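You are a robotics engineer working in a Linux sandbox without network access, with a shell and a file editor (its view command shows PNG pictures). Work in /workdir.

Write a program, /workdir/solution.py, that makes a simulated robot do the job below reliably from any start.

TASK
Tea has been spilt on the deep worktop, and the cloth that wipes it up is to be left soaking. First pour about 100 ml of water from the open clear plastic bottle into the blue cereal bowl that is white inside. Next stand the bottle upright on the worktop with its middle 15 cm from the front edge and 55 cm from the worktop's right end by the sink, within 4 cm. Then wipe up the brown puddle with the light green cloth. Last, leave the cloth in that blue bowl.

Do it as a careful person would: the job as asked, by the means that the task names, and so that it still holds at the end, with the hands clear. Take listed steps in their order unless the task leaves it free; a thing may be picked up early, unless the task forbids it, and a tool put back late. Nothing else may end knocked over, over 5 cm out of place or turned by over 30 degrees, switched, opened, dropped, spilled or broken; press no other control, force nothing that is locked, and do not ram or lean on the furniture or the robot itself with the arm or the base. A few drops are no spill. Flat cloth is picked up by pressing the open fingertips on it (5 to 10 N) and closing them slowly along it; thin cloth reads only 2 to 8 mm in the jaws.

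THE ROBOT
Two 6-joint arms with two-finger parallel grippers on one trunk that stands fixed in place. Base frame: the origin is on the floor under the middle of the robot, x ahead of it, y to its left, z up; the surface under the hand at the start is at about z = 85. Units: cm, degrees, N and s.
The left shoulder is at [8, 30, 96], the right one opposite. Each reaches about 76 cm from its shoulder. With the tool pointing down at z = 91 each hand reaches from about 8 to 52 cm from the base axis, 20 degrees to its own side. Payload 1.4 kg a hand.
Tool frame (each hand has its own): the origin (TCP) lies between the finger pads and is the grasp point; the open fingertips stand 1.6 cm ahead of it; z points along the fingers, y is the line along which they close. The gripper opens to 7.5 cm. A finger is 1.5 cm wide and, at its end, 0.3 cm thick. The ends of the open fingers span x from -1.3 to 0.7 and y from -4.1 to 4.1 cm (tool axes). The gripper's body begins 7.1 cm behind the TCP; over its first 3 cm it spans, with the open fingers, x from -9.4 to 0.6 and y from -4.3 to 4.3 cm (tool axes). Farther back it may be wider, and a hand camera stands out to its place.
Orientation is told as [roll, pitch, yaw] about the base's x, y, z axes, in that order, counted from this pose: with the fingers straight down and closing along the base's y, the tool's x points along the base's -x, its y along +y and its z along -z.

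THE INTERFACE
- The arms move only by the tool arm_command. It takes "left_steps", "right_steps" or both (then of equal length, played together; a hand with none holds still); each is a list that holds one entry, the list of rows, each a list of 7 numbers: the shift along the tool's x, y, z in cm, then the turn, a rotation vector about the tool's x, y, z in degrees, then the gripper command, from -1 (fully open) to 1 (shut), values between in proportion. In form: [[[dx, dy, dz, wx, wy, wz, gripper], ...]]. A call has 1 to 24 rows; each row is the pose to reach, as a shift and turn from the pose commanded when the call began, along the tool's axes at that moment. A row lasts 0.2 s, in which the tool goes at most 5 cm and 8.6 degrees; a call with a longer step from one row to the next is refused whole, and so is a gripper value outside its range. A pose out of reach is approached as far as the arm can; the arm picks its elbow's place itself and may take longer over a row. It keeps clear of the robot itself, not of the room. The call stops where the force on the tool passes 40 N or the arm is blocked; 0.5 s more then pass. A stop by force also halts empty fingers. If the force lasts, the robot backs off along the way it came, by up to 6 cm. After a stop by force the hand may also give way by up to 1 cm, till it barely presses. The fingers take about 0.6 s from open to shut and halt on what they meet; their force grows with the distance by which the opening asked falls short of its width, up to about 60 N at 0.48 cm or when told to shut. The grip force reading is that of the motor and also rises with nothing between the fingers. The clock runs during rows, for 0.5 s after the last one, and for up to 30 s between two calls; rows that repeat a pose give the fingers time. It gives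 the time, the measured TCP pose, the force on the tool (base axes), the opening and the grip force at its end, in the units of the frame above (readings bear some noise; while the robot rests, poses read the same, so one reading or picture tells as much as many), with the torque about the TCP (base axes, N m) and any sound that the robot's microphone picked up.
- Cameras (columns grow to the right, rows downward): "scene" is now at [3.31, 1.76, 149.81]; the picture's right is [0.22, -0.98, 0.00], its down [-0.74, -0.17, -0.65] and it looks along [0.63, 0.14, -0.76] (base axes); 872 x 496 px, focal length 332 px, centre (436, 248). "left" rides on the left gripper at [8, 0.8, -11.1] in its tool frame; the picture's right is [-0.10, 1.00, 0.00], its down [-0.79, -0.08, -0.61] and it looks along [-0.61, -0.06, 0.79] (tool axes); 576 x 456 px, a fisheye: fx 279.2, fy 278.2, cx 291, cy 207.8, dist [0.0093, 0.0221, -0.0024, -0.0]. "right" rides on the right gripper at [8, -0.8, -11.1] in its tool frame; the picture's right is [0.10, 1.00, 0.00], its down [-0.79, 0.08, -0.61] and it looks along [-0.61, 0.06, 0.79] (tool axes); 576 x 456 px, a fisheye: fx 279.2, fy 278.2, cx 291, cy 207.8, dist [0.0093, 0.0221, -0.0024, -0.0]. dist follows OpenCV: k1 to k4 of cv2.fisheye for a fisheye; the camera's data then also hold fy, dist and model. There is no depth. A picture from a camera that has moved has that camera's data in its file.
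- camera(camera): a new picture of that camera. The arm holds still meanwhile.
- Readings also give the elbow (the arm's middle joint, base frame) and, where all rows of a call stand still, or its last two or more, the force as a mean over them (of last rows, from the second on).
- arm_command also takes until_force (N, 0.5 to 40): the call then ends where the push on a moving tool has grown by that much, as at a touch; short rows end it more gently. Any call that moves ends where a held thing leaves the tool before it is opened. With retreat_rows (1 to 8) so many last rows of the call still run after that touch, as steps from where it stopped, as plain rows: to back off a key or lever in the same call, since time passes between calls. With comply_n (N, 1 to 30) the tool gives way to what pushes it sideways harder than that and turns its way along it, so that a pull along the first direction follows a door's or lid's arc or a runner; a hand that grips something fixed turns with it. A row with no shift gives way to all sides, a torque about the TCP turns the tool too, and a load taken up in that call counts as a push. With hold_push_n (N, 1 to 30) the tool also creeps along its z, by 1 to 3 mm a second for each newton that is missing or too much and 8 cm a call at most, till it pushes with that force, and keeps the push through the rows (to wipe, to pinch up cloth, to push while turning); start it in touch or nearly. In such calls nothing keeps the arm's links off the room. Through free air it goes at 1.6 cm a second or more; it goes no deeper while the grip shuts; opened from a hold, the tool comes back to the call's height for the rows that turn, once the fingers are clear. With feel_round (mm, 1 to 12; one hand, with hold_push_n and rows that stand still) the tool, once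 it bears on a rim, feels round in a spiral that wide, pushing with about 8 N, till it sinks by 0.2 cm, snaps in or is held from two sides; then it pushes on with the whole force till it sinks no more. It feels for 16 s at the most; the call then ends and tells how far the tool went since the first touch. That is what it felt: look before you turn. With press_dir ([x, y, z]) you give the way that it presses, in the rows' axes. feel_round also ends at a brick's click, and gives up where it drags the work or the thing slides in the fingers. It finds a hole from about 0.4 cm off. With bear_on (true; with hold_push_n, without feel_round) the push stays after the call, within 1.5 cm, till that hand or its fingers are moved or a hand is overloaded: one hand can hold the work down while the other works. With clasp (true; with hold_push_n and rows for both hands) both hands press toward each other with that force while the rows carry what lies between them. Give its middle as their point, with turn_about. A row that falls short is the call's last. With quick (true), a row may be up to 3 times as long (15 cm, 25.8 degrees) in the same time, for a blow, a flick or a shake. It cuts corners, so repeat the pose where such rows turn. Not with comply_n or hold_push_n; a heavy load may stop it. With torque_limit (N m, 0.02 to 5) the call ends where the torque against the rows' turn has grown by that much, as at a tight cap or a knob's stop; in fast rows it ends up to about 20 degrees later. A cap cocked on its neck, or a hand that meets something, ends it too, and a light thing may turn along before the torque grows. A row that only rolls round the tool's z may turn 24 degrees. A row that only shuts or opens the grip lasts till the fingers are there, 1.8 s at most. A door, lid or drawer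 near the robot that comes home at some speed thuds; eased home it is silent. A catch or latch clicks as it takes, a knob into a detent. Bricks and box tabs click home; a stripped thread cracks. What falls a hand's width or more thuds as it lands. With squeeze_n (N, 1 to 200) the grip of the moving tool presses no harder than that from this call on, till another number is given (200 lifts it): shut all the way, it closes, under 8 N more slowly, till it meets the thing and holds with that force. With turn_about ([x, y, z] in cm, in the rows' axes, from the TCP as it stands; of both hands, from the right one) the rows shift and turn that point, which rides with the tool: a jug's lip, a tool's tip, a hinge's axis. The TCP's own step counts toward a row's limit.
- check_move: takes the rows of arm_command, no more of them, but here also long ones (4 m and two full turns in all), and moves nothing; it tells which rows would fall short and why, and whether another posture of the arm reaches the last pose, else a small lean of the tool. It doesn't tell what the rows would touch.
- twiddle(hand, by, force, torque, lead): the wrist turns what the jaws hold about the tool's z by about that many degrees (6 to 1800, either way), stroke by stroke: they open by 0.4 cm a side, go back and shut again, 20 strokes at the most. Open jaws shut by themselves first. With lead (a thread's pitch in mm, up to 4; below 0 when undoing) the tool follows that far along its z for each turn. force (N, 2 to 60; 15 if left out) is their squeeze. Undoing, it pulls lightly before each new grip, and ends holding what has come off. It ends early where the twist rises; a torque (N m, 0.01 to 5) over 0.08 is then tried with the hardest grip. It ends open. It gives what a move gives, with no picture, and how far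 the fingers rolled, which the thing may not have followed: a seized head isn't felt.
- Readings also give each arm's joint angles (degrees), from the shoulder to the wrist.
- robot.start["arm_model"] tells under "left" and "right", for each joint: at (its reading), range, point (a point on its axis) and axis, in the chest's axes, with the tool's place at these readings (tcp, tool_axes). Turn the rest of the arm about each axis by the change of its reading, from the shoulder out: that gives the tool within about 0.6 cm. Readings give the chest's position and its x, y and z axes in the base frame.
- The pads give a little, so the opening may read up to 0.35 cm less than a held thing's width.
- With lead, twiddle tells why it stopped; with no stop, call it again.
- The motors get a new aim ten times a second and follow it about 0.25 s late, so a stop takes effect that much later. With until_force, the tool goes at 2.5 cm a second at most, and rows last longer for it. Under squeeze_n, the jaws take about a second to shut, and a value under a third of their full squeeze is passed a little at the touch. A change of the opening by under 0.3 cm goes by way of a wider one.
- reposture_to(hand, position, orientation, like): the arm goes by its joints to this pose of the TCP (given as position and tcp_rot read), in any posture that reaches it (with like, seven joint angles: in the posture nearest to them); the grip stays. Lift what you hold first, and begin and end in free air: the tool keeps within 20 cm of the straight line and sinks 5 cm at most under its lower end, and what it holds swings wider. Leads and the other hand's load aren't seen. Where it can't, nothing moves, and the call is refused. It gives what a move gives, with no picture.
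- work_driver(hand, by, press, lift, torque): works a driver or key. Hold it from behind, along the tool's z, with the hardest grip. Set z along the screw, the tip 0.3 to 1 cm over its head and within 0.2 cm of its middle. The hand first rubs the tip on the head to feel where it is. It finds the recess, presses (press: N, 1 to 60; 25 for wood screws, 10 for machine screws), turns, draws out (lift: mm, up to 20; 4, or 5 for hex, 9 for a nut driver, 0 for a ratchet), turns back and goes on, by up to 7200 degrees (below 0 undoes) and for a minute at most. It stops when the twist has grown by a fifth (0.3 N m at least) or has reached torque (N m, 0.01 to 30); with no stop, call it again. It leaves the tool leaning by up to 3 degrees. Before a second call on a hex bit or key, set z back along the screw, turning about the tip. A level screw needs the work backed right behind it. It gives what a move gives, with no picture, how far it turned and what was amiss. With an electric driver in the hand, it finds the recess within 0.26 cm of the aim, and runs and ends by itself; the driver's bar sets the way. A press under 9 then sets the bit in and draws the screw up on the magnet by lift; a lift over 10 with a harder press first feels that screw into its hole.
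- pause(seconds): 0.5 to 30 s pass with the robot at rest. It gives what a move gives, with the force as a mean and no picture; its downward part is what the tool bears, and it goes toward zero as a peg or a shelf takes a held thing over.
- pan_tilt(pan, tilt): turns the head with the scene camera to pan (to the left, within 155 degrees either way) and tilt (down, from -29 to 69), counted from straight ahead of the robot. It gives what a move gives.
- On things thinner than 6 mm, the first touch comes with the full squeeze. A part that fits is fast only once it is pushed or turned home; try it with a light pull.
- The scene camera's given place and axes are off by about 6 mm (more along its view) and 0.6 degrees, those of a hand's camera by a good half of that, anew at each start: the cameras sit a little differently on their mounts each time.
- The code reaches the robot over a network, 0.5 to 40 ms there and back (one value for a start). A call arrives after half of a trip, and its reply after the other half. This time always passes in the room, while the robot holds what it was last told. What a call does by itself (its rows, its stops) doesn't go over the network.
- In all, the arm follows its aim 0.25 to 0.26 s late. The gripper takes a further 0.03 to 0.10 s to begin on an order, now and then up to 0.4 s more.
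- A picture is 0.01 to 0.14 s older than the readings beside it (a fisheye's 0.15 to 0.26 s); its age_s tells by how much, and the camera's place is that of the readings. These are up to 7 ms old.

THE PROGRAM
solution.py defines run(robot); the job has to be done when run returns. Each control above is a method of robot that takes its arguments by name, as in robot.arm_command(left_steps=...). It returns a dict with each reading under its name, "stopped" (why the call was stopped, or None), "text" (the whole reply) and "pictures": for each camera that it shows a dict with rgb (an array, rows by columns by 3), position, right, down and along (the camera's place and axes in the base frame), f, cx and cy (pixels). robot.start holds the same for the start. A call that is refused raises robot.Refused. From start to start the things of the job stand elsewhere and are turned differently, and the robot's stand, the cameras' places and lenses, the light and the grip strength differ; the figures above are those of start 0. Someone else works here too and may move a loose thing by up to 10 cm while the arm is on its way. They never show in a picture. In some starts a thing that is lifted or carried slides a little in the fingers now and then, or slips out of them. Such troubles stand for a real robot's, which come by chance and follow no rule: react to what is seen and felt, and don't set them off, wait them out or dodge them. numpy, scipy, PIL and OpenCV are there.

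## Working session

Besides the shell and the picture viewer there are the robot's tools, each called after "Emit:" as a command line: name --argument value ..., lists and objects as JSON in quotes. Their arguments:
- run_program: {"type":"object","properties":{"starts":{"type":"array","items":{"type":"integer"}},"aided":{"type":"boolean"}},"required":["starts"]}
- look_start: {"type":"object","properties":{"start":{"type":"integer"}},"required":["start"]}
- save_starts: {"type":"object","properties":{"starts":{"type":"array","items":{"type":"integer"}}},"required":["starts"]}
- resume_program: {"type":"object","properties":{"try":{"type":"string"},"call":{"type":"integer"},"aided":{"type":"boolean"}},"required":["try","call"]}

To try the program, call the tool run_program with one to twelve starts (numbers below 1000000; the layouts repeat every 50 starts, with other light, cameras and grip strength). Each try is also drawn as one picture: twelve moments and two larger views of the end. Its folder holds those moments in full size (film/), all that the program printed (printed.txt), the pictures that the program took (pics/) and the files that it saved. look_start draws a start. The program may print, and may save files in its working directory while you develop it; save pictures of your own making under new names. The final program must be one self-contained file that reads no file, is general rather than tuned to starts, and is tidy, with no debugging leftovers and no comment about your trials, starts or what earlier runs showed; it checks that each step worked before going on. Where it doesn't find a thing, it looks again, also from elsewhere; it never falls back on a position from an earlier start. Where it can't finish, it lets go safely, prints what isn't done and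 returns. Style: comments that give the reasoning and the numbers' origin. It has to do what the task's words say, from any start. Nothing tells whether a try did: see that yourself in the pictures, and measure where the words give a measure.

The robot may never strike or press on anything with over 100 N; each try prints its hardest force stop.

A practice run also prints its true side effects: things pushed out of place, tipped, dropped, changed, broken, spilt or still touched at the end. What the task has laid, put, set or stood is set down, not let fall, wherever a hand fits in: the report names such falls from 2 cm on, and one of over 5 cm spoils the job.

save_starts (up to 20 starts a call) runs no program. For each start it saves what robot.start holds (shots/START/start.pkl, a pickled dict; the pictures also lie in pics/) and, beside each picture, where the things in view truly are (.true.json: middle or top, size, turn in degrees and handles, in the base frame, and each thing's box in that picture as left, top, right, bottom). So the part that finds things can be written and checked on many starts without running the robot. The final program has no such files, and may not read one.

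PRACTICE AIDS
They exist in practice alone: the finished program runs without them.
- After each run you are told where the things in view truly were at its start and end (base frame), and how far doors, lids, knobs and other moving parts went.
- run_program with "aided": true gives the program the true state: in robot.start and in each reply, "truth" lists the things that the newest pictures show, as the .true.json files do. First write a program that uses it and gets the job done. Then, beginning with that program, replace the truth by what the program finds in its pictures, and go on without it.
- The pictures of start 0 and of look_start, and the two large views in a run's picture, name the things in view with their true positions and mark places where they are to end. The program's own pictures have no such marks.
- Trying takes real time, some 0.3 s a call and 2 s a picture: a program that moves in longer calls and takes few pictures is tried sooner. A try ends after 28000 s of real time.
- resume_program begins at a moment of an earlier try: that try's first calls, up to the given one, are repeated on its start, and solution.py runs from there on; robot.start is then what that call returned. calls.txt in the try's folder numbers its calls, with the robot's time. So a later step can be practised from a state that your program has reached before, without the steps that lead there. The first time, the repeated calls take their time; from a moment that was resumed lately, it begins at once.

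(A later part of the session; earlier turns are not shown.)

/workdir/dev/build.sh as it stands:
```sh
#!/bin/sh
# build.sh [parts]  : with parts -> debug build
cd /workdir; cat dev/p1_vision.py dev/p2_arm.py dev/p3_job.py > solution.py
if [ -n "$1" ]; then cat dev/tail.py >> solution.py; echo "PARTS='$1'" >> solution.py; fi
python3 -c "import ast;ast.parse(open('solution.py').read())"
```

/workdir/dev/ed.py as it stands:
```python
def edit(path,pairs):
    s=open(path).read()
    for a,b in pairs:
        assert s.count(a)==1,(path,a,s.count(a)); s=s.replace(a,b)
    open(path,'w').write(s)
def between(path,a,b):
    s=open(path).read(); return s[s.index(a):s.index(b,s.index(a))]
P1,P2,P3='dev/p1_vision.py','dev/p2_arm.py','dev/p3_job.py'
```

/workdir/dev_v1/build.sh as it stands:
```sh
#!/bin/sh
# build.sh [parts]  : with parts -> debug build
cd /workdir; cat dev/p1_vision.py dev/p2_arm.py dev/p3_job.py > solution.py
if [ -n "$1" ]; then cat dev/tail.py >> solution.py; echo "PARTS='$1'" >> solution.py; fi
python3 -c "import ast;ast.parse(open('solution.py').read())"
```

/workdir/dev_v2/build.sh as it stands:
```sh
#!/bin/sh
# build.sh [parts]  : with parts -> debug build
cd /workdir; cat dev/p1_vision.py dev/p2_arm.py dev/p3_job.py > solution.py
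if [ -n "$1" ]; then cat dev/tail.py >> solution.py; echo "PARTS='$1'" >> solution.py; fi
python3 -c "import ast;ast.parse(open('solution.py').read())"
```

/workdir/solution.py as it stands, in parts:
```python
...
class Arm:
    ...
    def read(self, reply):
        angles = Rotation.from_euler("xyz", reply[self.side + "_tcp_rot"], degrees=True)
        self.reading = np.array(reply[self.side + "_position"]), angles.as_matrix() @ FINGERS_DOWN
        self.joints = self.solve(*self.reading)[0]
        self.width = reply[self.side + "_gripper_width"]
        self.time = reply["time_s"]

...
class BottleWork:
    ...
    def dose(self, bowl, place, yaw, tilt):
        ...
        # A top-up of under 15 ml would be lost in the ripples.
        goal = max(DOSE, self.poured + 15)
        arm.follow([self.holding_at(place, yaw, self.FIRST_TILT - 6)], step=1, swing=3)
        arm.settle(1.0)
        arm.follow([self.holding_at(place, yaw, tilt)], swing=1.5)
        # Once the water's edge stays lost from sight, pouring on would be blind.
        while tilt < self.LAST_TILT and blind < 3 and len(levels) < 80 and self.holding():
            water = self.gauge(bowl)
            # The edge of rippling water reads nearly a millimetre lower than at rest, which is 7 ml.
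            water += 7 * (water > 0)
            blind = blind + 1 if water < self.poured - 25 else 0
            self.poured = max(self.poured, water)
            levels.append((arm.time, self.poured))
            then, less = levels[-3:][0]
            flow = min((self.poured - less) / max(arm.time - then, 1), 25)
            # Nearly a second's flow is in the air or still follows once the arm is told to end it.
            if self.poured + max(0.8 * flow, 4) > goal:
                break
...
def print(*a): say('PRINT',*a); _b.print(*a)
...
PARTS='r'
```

View /workdir/pics/v.png

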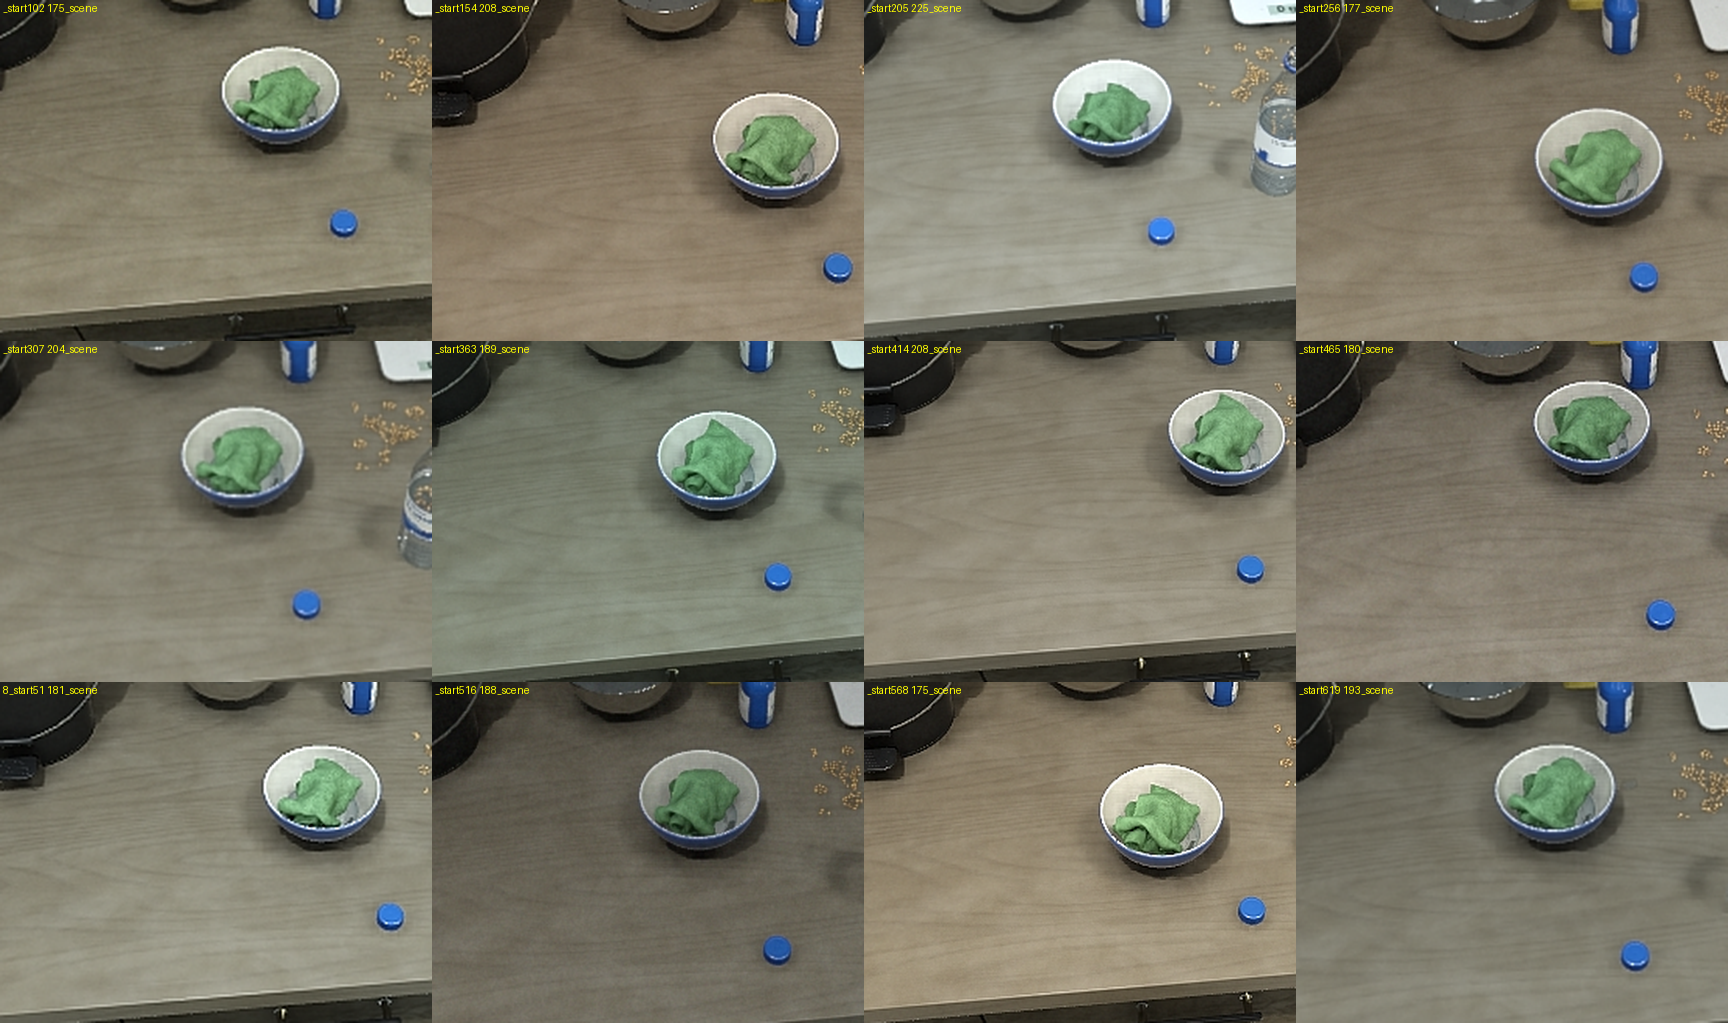

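```bash
cd /workdir && for d in runs/017_* runs/018_*; do echo -n "$(basename $d) "; grep '^  hold' $d/out.txt | awk '{gsub(/\[|\]/,""); printf "%s ", $2}'; echo -n " | "; grep 'slack right' $d/out.txt | tail -1 | awk '{gsub(/\[|\]/,""); printf "R %s ", $6}'; grep 'slack left' $d/out.txt | tail -1 | awk '{gsub(/\[|\]/,""); printf "L %s", $6}'; echo; done; grep -n -B8 -A32 'left the tool' runs/018_start51/out.txt | cut -c1-170 | head -60
```

```text
017_start10 0.11 0.16 0.29 0.28 0.17 0.14  | R 6.42 L -1.43
017_start103 -0.11 -0.08 0.51 0.51 0.46 0.99  | R 0.65 L 3.16
017_start159 -0.17 -0.15 -0.11 -0.14 -0.16 -0.18  | R -4.09 L -1.97
017_start17 0.26 0.23 0.25 0.21 0.22 0.52  | R 0.79 L 1.18
017_start229 -0.03 -0.03 0.06 0. -0.48 0.04  | R 2.07 L 5.38
017_start61 -0.14 -0.1 -0.03 -0.01 -0.09 -0.1  | R -0.3 L 1.01
018_start102 -0.1 -0.1 -0.01 0. -0.08 0.08  | R 0.85 L 1.38
018_start154 0.16 0.19 0.4 0.38 0.33 1.75  | R -3.67 L -0.41
018_start205 -0. -0.04 0.13 0.09 0.06 0.05  | R 3.58 L 4.86
018_start256 -0.28 -0.3 -0.13 -0.14 -0.28 -0.24  | R 0.2 L -1.78
018_start307 -0.04 -0.11 0.12 0.15 0.09 0.04  | R -1.62 L -1.73
018_start363 -0.13 -0.12 0.41 0.45 0.39 0.37  | R 1.62 L -2.48
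018_start414 0.09 0.05 0.15 0.21 0.17 0.11  | R -0.67 L 2.67
018_start465 -0.06 -0.06 0.23 0.2 0.1 0.12  | R 1.99 L 3.57
018_start51 -0.48 -0.51 -0.47 -0.45 -0.42 -0.45  | R -0.29 L 0.25
018_start516 0.05 0.05 0.04 0.1 0.14 0.11  | R 2.13 L -1.36
018_start568 -0.1 -0.08 0. 0.02 -0.01 -0.08  | R 2.57 L -2.12
018_start619 -0.1 -0.15 0. 0.05 -0.07 -0.11  | R -2.68 L 0.09
152-[128] t=94.5 l p [51.24 10.34 97.2 ] lean 36 err [-0.18  0.28  0.2 ] [0.  0.2 0.4] F 0.0 w 7.5 4s
153-  [130] pic left
154-  slack left [-0.28 -0.06 -0.19  0.25  1.21 -1.34]
155-[131] t=97.8 l p [65.46 10.92 92.95] lean 47 err [-0.07 -0.14  0.55] [ 0.1 -0.7 -0.3] F 0.0 w 7.5 3s
156-  [132] pic scene
157-    find_cloth (array([67.42, 10.17]), 122)
158-[133] t=99.0 l p [67.32 10.34 89.82] lean 46 err [-0.12 -0.1   0.42] [ 0.2 -0.3 -0.2] F 0.0 w 7.5 3s
159-[134] t=100.8 l p [66.83 10.53 87.57] lean 44 err [-0.61  0.08  0.17] [ 0.4  1.5 -0.3] F -8.0 w 7.5 12s
160:[136] t=105.3 nudge l [ 0.1  -0.11  0.1 ] [-0.1 -0.4 -0.1] ['stopped in row 8 (left hand): the held thing left the tool; ']
161-[136] t=105.3 l p [67.68  9.98 88.34] lean 47 err [ 0.24 -0.47  0.94] [-0.7 -1.3 -0.6] F -8.0 w 2.52 44s
162:PRINT Setback: stopped in row 8 (left hand): the held thing left the tool; the commanded pose is now the measured one.
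163-[137] t=112.2 l p [67.74 10.01 88.44] lean 48 err [ 0.17 -0.08  0.2 ] [-0.1 -0.5 -0. ] F 0.0 w 4.9 51s
164-[138] t=114.7 l p [ 67.73  10.12 101.27] lean 54 err [0.15 0.04 0.27] [-0.2 -0.3 -0. ] F 0.0 w 4.9 9s
165-[139] t=118.4 l p [34.41 40.35 98.02] lean 15 err [0.22 0.09 0.02] [0.  0.1 0.2] F 0.0 w 7.45 4s
166-  [140] pic scene ('light', [68.5, 10.0, 86.3], None)
167-    find_cloth (array([69.12, 10.18]), 151)
168-  [141] pic scene
169-    find_bowl [59.78 -8.72]
170-[142] t=122.4 l p [66.01 11.13 92.86] lean 49 err [-0.25  0.04  0.46] [-0.3 -0.5  0.4] F 0.0 w 7.45 4s
171-  [143] pic scene
172-    find_cloth (array([68.17, 10.07]), 121)
173-[144] t=123.7 l p [68.   10.5  89.81] lean 48 err [-0.16  0.02  0.41] [-0.2 -0.3  0.3] F 0.0 w 7.45 2s
174-[145] t=125.5 l p [67.79 10.67 87.57] lean 47 err [-0.38  0.19  0.17] [0.3 1.1 0.1] F -8.0 w 7.45 10s
175-[146] t=129.7 l p [68.04 10.46 87.65] lean 48 err [-0.13 -0.02  0.25] [-0.1  0.3  0.1] F -8.0 w 1.51 40s
176-[147] t=135.2 l p [52.34  6.97 87.86] lean 29 err [ 1.76 -1.37  0.46] [-1.9 -4.4  0.6] F -6.0 w 1.46 64s
177-[148] t=140.5 l p [46.71 13.48 87.88] lean 27 err [ 0.96 -1.99  0.48] [-2.5 -2.5 -2. ] F -6.0 w 1.46 72s
178-[149] t=145.8 l p [50.48 14.65 87.77] lean 21 err [-1.31  0.96  0.37] [ 1.   2.7 -0.8] F -6.0 w 1.46 58s
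179-[150] t=147.6 l p [52.1   5.55 87.86] lean 23 err [0.31 2.55 0.46] [3.1 0.1 3. ] F -6.0 w 1.46 21s
180-[151] t=151.4 l p [51.59 27.37 88.55] lean 24 err [ 0.17 -0.69 -0.35] [-0.5  0.1 -2.8] F 0.0 w 1.43 43s
181-  [152] pic scene ('light', [51.6, 26.8, 86.9], None)
182-    tea_left (0, '')
183-  [153] pic scene
184-    find_bowl [59.78 -8.71]
185-[154] t=154.1 l p [ 51.18  27.48 107.12] lean 30 err [-0.24 -0.57  0.12] [-0.2  0.1 -2.6] F 0.0 w 1.43 35s
186-  [155] pic scene ('light', [51.6, 27.0, 105.0], None)
187-    hem_height 12.5
188-[156] t=154.9 l p [ 51.2   27.49 107.12] lean 30 err [-0.22 -0.56  0.12] [-0.2  0.2 -2.6] F 0.0 w 1.43 11s
189-  [157] pic scene
190-    find_bowl [59.78 -8.72]
191-[158] t=159.6 l p [ 58.55  -6.76 106.67] lean 59 err [ 0.39  0.79 -0.33] [-0.   0.7  2.7] F 0.0 w 1.43 53s
192-  [159] pic scene ('light', [59.3, -8.0, 104.8], None)
193-    find_bowl [59.81 -8.73]
194-[160] t=163.2 l p [58.49 -7.14 90.84] lean 45 err [0.34 0.41 0.84] [-0.9 -0.7  2.3] F 0.0 w 1.43 44s
```

```bash
cd /workdir && cat dev/mock.py | head -70; grep -n -i 'left the tool\|Setback' runs/010_start61/out.txt | cut -c1-200 | head
```

```text
import sys,json,pickle,time,numpy as np
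np.set_printoptions(precision=2,suppress=True,linewidth=200)
src=''.join(open(f'dev/{n}.py').read() for n in ('p1_vision','p2_arm','p3_job'))
def one(st,db=(0,0),dbo=(0,0),dc=(0,0)):
    G={'PARTS':'bc'}; exec(compile(src,'solution','exec'),G)
    s=pickle.load(open(f'shots/{st}/start.pkl','rb')); t={x['name']:x for x in json.load(open(f'shots/{st}/pics/000_scene.true.json'))['things']}
    Rot=G['Rotation'];D=G['FINGERS_DOWN']
    class R:
        start=s
        class Refused(Exception): pass
        st=dict(s); n=0; pics=0
        def arm_command(self,**kw):
            side='left' if 'left_steps' in kw else 'right'; rows=np.array(kw[side+'_steps'][0]); assert len(rows)<=24
            d=np.diff(np.vstack([np.zeros(7),rows]),axis=0)
            rr=Rot.from_rotvec(np.vstack([np.zeros(3),rows[:,3:6]]),degrees=True)
            assert np.linalg.norm(d[:,:3],axis=1).max()<=5 and np.degrees((rr[:-1].inv()*rr[1:]).magnitude().max())<=8.6
            A=Rot.from_euler('xyz',self.st[side+'_tcp_rot'],degrees=True).as_matrix()@D
            self.st[side+'_position']=np.array(self.st[side+'_position'])+A@rows[-1,:3]
            self.st[side+'_tcp_rot']=Rot.from_matrix(A@G['turn'](rows[-1,3:6])@D).as_euler('xyz',degrees=True)
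            self.st[side+'_gripper_width']=max(3.75*(1-rows[-1,6]),5.9 if side=='right' else 1.2)
            self.st['time_s']+=len(rows)*.2+.5; self.n+=1
            return dict(self.st)
        def reposture_to(self,hand,position,orientation,like):
            self.st[hand+'_position']=position; self.st[hand+'_tcp_rot']=orientation; self.st['time_s']+=.7; return dict(self.st)
        def pause(self,seconds): self.st['time_s']+=seconds; return dict(self.st)
        def pan_tilt(self,pan,tilt): return dict(self.st)
        def camera(self,camera): self.pics+=1; return dict(self.st)
    robot=R(); v=G['View'](s['pictures']['scene']); cloth=G['find_cloth'](v)+dc; tea=G['find_puddle'](v)
    goal=np.array(t['deep worktop']['top'][:2])-[25,24]; W=[0]
    def water(*a): W[0]=min(W[0]+8,100); return W[0]
    G.update(set_on_rim=lambda v,b:v,head_mount=lambda v:np.zeros(6),find_bottle_place=lambda v:goal,find_bowl=lambda v,near=0:np.array(t['cereal bowl']['centre'][:2])+dbo,
        find_bottle=lambda v:goal if W[0] else np.array(t['water bottle']['centre'][:2])+db,fit_label=lambda v,f,a,held=0:(f,a),tea_left=lambda v,p:p[:0],hem_height=lambda v,p:10,water_in=water,find_cloth=lambda v,h=0:cloth if not h else G['find_bowl'](v)[None],find_puddle=lambda v:tea)
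    G['ClothWork'].sight_puddle=lambda s:s.go(G['above'](tea.mean(0),12),36)
    exec(open('dev/mock_extra.py').read(),G,locals())
    Arm=G['Arm']; rd=Arm.read; worst=[0,None]; info={}
    def read(a,r):
        rd(a,r)
    fo=Arm.send
    def send(a,plan,o):
        for aim,c in plan:
            m=a.solve(*aim[:2])[1]
            if m>worst[0]: worst[:]=[round(m,2),a.side,aim.position]
        fo(a,plan,o); a.joints=a.links_for(*a.aim[:2])[0]-a.slack; a.reading=a.forward(a.joints)[:2]
    def tap(c,n,fmt):
        f=getattr(G[c],n)
        def g(s,*a):
            r=f(s,*a); info[n]=fmt(s,r,*a); return r
        setattr(G[c],n,g)
    tap('BottleWork','way_in',lambda s,r,b,*a:(round(r[0]-s.arm.bearing(b)),r[1]))
    tap('BottleWork','pouring_stand',lambda s,r,b:(round(r[1]-s.arm.bearing(b)),round(np.linalg.norm((r[0]-s.arm.pivots[0])[:2]))))
    tap('ClothWork','pinch_aim',lambda s,r,c:(round(float(np.linalg.norm(r[0][:2]-c.mean(0))),1),r[2]))
    tap('ClothWork','strokes',lambda s,r:len(r)//2)
    tap('ClothWork','over_bowl',lambda s,r,h:(float(h),round(np.linalg.norm(r.position[:2]-s.bowl)),round(np.degrees(np.arccos(-r.axes[2,2])))))
    Arm.send=send; Arm.pause=lambda a,seconds=.5:setattr(a,'time',robot.pause(seconds)['time_s'])
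    t0=time.time(); G['run'](robot); print(st,'time',round(robot.st['time_s']),'calls',robot.n,'pics',robot.pics,'worst',*worst,'cpu',round(time.time()-t0,1),*info.values())
if __name__=='__main__':
    for st in (map(int,sys.argv[1:]) if sys.argv[1:] else range(38)): one(st)
42:PRINT Setback: stopped in row 5 (right hand): the held thing left the tool; the commanded pose is now the measured one.
74:PRINT Setback: the bottle is not in the jaws.
188:PRINT Setback: stopped in row 8 (left hand): the held thing left the tool; the commanded pose is now the measured one.
```

```bash
cd /workdir && for r in 018_start154 017_start103; do grep -B7 -A6 '^  hold' runs/$r/out.txt | tail -19 | cut -c1-150; echo; done; sed -n 30,80p runs/010_start61/out.txt | cut -c1-160
```

```text
  hold [ 0.38 -0.02  0.01] [-0.94 -0.   -0.34]
  [150] pic scene
    find_bowl [52.58 -9.58]
[151] t=83.3 r p [ 54.93 -23.87 104.76] lean 70 err [ 0.28  0.08 -0.6 ] [-0.3  0.2  0.1] F 3.3 w 5.85 9s
[152] t=86.0 r p [ 45.52 -29.93 106.1 ] lean 72 err [0.68 0.3  0.74] [-0.2 -1.2  0.1] F 3.3 w 5.85 8s
  [154] pic right ('water', [44.6, -29.8, 106.8], 2)
    fit_label [ 45.58 -30.04  96.26  -0.01   0.02   1.     0.84]
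  hold [0.33 0.07 0.04] [-0.94 -0.   -0.34]
[155] t=88.9 r p [ 45.18 -30.39  98.4 ] lean 71 err [ 0.4  -0.06  0.58] [-0.1 -0.6 -0.2] F 3.3 w 5.85 5s
[156] t=89.6 nudge r [ 0.03  0.03 -0.12] [-0.   0.1  0. ] 
  [158] pic right ('water', [43.8, -30.2, 97.0], 3)
    fit_label [ 44.76 -30.27  86.43  -0.01   0.     1.     0.87]
  hold [1.75 0.04 0.42] [-0.94 -0.   -0.34]
[159] t=91.9 r p [ 44.94 -30.19  96.46] lean 71 err [0.04 0.11 0.17] [-0.  -0.2  0. ] F 3.3 w 5.85 4s
[160] t=93.4 r p [ 44.92 -30.24  96.34] lean 71 err [0.02 0.06 0.05] [ 0.1 -0.2  0. ] F -1.0 w 5.85 6s
[161] t=94.2 r p [ 44.96 -30.29  96.35] lean 71 err [0.05 0.   0.06] [ 0.  -0.3  0. ] F 0.0 w 5.85 2s
[162] t=95.5 r p [ 44.88 -30.28  96.23] lean 70 err [-0.03  0.01 -0.06] [ 0.  -0.  -0.1] F 0.0 w 7.5 3s
[163] t=97.5 r p [ 33.11 -30.08  97.89] lean 71 err [0.11 0.14 0.1 ] [ 0.1 -0.3  0. ] F 0.0 w 7.5 4s
[164] t=99.0 r p [ 31.6  -44.74  98.06] lean 68 err [-0.38  0.25 -0.94] [0.7 1.6 0.6] F 0.0 w 7.5 4s

    fit_label [ 75.39 -30.44  96.18  -0.27   0.84   0.47   0.92]
  hold [ 0.51 -0.15  0.35] [-0.94  0.   -0.34]
  [118] pic scene
    find_bowl [68.27 -9.38]
[119] t=74.7 r p [ 69.3  -23.64 103.48] lean 69 err [ 0.64  0.25 -2.12] [-1.2  0.9  0. ] F 3.4 w 5.84 7s
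[120] t=77.7 r p [ 55.35 -29.9  104.53] lean 69 err [ 0.5   0.07 -1.07] [-0.9  1.1  0.3] F 3.4 w 5.84 7s
  [122] pic right ('water', [54.9, -29.7, 104.8], 1)
    fit_label [ 55.24 -30.06  94.49   0.02   0.01   1.     0.87]
  hold [ 0.46 -0.07  0.29] [-0.94  0.   -0.34]
[123] t=80.6 r p [ 55.23 -29.88  97.95] lean 70 err [ 0.35  0.18 -0.09] [-0.9  0.2  0.2] F 3.4 w 5.85 4s
  [125] pic right ('water', [54.8, -29.7, 97.8], 2)
    fit_label [ 55.41 -30.08  87.35  -0.01   0.02   1.     0.87]
  hold [ 0.99 -0.04  0.5 ] [-0.94  0.   -0.34]
[126] t=83.4 r p [ 55.17 -29.9   95.89] lean 71 err [0.31 0.19 0.28] [-0.9 -0.5  0.3] F 3.4 w 5.84 4s
[127] t=84.9 r p [ 55.17 -29.92  95.73] lean 71 err [0.31 0.16 0.12] [-0.9 -0.6  0.3] F -1.0 w 5.84 5s
[128] t=85.7 r p [ 55.19 -29.93  95.77] lean 71 err [0.33 0.15 0.16] [-0.9 -0.7  0.3] F 0.0 w 5.84 2s
[129] t=87.9 r p [ 55.19 -29.88  95.83] lean 71 err [0.33 0.21 0.22] [-0.9 -0.8  0.3] F 0.0 w 7.5 4s
[130] t=90.4 r p [ 37.35 -30.12  96.9 ] lean 70 err [ 0.49 -0.08 -0.21] [-0.8  0.   0.4] F 0.0 w 7.5 4s
[131] t=92.3 r p [ 32.01 -44.99  98.2 ] lean 69 err [ 0.03 -0.   -0.8 ] [-0.4  1.4  0.2] F 0.0 w 7.5 3s

  slack right [-0.02  0.09  0.06 -0.76  0.29 -1.03]
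[28] t=25.1 r p [ 72.67 -19.98  94.66] lean 70 err [-0.21 -0.01  0.14] [-0.1  0.2 -0.1] F 0.0 w 7.49 2s
[29] t=26.5 r p [ 72.78 -19.98  94.63] lean 70 err [-0.11 -0.01  0.11] [-0.   0.4 -0.3] F 0.0 w 6.01 3s
  [31] pic right ('water', [72.3, -19.9, 95.7], 0)
    fit_label [ 72.88 -19.78  85.15   0.04  -0.01   1.     0.8 ]
  hold [-0.15  0.11  0.45] [-0.95 -0.01 -0.31]
[32] t=29.2 r p [ 72.91 -19.92  95.32] lean 70 err [ 0.03  0.05 -0.2 ] [ 0.1  0.3 -0.1] F 4.3 w 6.01 4s
[33] t=30.5 r p [ 72.99 -19.89  96.76] lean 69 err [ 0.11  0.08 -1.75] [-0.   1.4 -0.1] F 4.3 w 6.01 3s
  [35] pic right ('water', [72.5, -19.7, 97.5], 1)
    fit_label [ 72.95 -19.61  87.26   0.05  -0.01   1.     0.83]
  hold [-0.11  0.07  0.46] [-0.95 -0.02 -0.32]
[37] t=34.2 r p [ 70.66 -20.24 108.92] lean 78 err [1.2  0.31 3.88] [ 1.7 -6.7 -0. ] F 4.3 w 0.0 4s
PRINT Setback: stopped in row 5 (right hand): the held thing left the tool; the commanded pose is now the measured one.
[38] t=36.2 r p [ 71.14 -20.11 106.64] lean 84 err [0.46 0.16 3.84] [ 0.8 -5.3 -0. ] F 0.0 w 0.0 5s
[39] t=37.9 r p [ 70.87 -20.06 104.  ] lean 80 err [0.18 0.22 1.2 ] [ 0.2 -1.  -0. ] F 0.0 w 7.49 3s
[40] t=40.4 r p [ 53.38 -22.72 104.14] lean 78 err [ 0.5   0.14 -0.16] [-0.   0.4  0.1] F 0.0 w 7.49 4s
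[41] t=43.1 r p [ 32.38 -45.03  99.4 ] lean 70 err [ 0.39 -0.03  0.4 ] [ 0.6 -0.4 -0.1] F 0.0 w 7.49 5s
  [42] pic scene ('water', [72.3, -20.1, 95.6], 0)
    find_bottle [ 72.96 -20.32]
  [43] pic scene
    find_bowl [59.4  -8.01]
[44] t=46.2 r p [ 56.9  -21.55  97.55] lean 70 err [-0.1  -0.06  0.05] [ 0.4  0.3 -0.4] F 0.0 w 7.49 4s
  [45] pic scene
    find_bottle [ 73.12 -20.33]
  [47] pic right
    fit_label [ 72.81 -20.1   84.83   0.    -0.02   1.     0.92]
  slack right [-0.02 -0.01 -0.02 -0.72  0.32 -0.93]
[48] t=49.2 r p [ 64.87 -20.53  94.61] lean 70 err [-0.04  0.31  0.11] [ 0.6 -0.1 -0.2] F 0.0 w 7.49 3s
  [50] pic right
    fit_label [ 72.63 -20.42  85.09   0.03  -0.02   1.     0.9 ]
  slack right [ 0.02  0.06  0.04 -0.84  0.08 -0.95]
[51] t=51.5 r p [ 68.19 -20.43  94.68] lean 70 err [-0.19  0.31  0.17] [ 0.6 -0.2  0. ] F 0.0 w 7.49 3s
[52] t=52.5 r p [ 68.42 -20.61  94.51] lean 70 err [ 0.04  0.13 -0.  ] [ 0.1 -0.1 -0. ] F 0.0 w 7.49 3s
  [54] pic right
    fit_label [ 73.25 -20.24  85.23  -0.    -0.03   1.     0.85]
  slack right [ 0.05 -0.    0.   -0.11  0.04 -1.16]
[55] t=55.0 r p [ 73.12 -20.34  94.69] lean 70 err [0.06 0.14 0.19] [-0.2  0.3 -0.2] F 0.0 w 7.49 3s
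[56] t=56.9 r p [ 73.14 -20.36  94.71] lean 70 err [0.08 0.12 0.21] [-0.1  0.3  0.2] F 0.0 w 5.89 5s
  [58] pic right ('water', [72.3, -20.1, 95.7], 0)
    fit_label [ 72.69 -20.22  85.05   0.04  -0.01   1.     0.83]
  hold [0.18 0.03 0.01] [-0.95 -0.02 -0.31]
[59] t=59.7 r p [ 73.22 -20.28  95.2 ] lean 70 err [ 0.15  0.21 -0.3 ] [-0.2  0.1  0.2] F 4.3 w 5.89 6s
[60] t=61.8 r p [ 74.42 -20.5  101.88] lean 76 err [ 1.35 -0.02  3.38] [ 0.8 -6.2 -0.2] F 4.3 w 3.71 7s
  [62] pic right ('water', [72.9, -20.3, 95.7], 0)
PRINT Setback: the bottle is not in the jaws.
[63] t=64.1 r p [ 74.35 -20.31 101.66] lean 76 err [1.28 0.18 3.16] [ 0.7 -5.8 -0.1] F 0.0 w 3.71 3s
[64] t=65.7 r p [ 73.4  -20.49  99.35] lean 71 err [0.34 0.   0.85] [-0.  -0.7 -0.1] F 0.0 w 7.49 4s
[65] t=68.2 r p [ 55.56 -21.98  99.51] lean 69 err [ 0.45 -0.16 -0.49] [-0.6  1.2  0.3] F 0.0 w 7.49 7s
[66] t=71.0 r p [ 32.24 -45.04  99.5 ] lean 70 err [ 0.26 -0.04  0.5 ] [-0.2  0.1  0.1] F 0.0 w 7.49 6s
  [67] pic scene ('water', [72.9, -20.3, 95.6], 0)
    find_bottle [ 73.6  -20.47]
```

```bash
cd /workdir && cp -r dev dev_v3 && python3 - <<'E'
exec(open('dev/ed.py').read())
edit(P3,[("""            # The edge of rippling water reads nearly a millimetre lower than at rest, which is 7 ml.
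            water += 7 * (water > 0)""","""            # The edge of rippling water reads about a millimetre lower than at rest, which is 9 ml.
            water += 9 * (water > 0)""")])
E
cat > dev/tail_fake.py <<'E'

import sys as _sys
_rng=np.random.default_rng(int(_time.time()*1000)%100000); _done=set()
def _callers():
    f=_sys._getframe(2); n=[]
    while f: n.append(f.f_code.co_name); f=f.f_back
    return n
def _fake(name,wheres):
    f=globals()[name]
    def g(*a,**k):
        r=f(*a,**k); c=_callers()
        for w in wheres:
            if r is not None and w in c and 'locate' in c and (name,w) not in _done:
                _done.add((name,w)); ang=_rng.uniform(0,2*np.pi); d=_rng.uniform(5,10)*np.array([np.cos(ang),np.sin(ang)])
                d[0]=min(d[0],3)
                print('FAKE',name,w,d.round(1)); return r+d
        return r
    globals()[name]=g
if 'm' in PARTS:
    _fake('find_bottle',['take']); _fake('find_bowl',['pour','carry_to_bowl']); _fake('find_cloth',['pinch'])
E
dev/build.sh m && cat dev/tail_fake.py >> solution.py && python3 -c "import ast;ast.parse(open('solution.py').read())" && tail -25 solution.py | head -5
```

```text
    _P.append(_Proxy(robot)); _pk.dump(robot.start,open('start.pkl','wb'))
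    try: _run(_P[0])
    except Exception: print(_tb.format_exc()[-600:])
    _pk.dump(_LOG,open('log.pkl','wb'))
PARTS='m'
```

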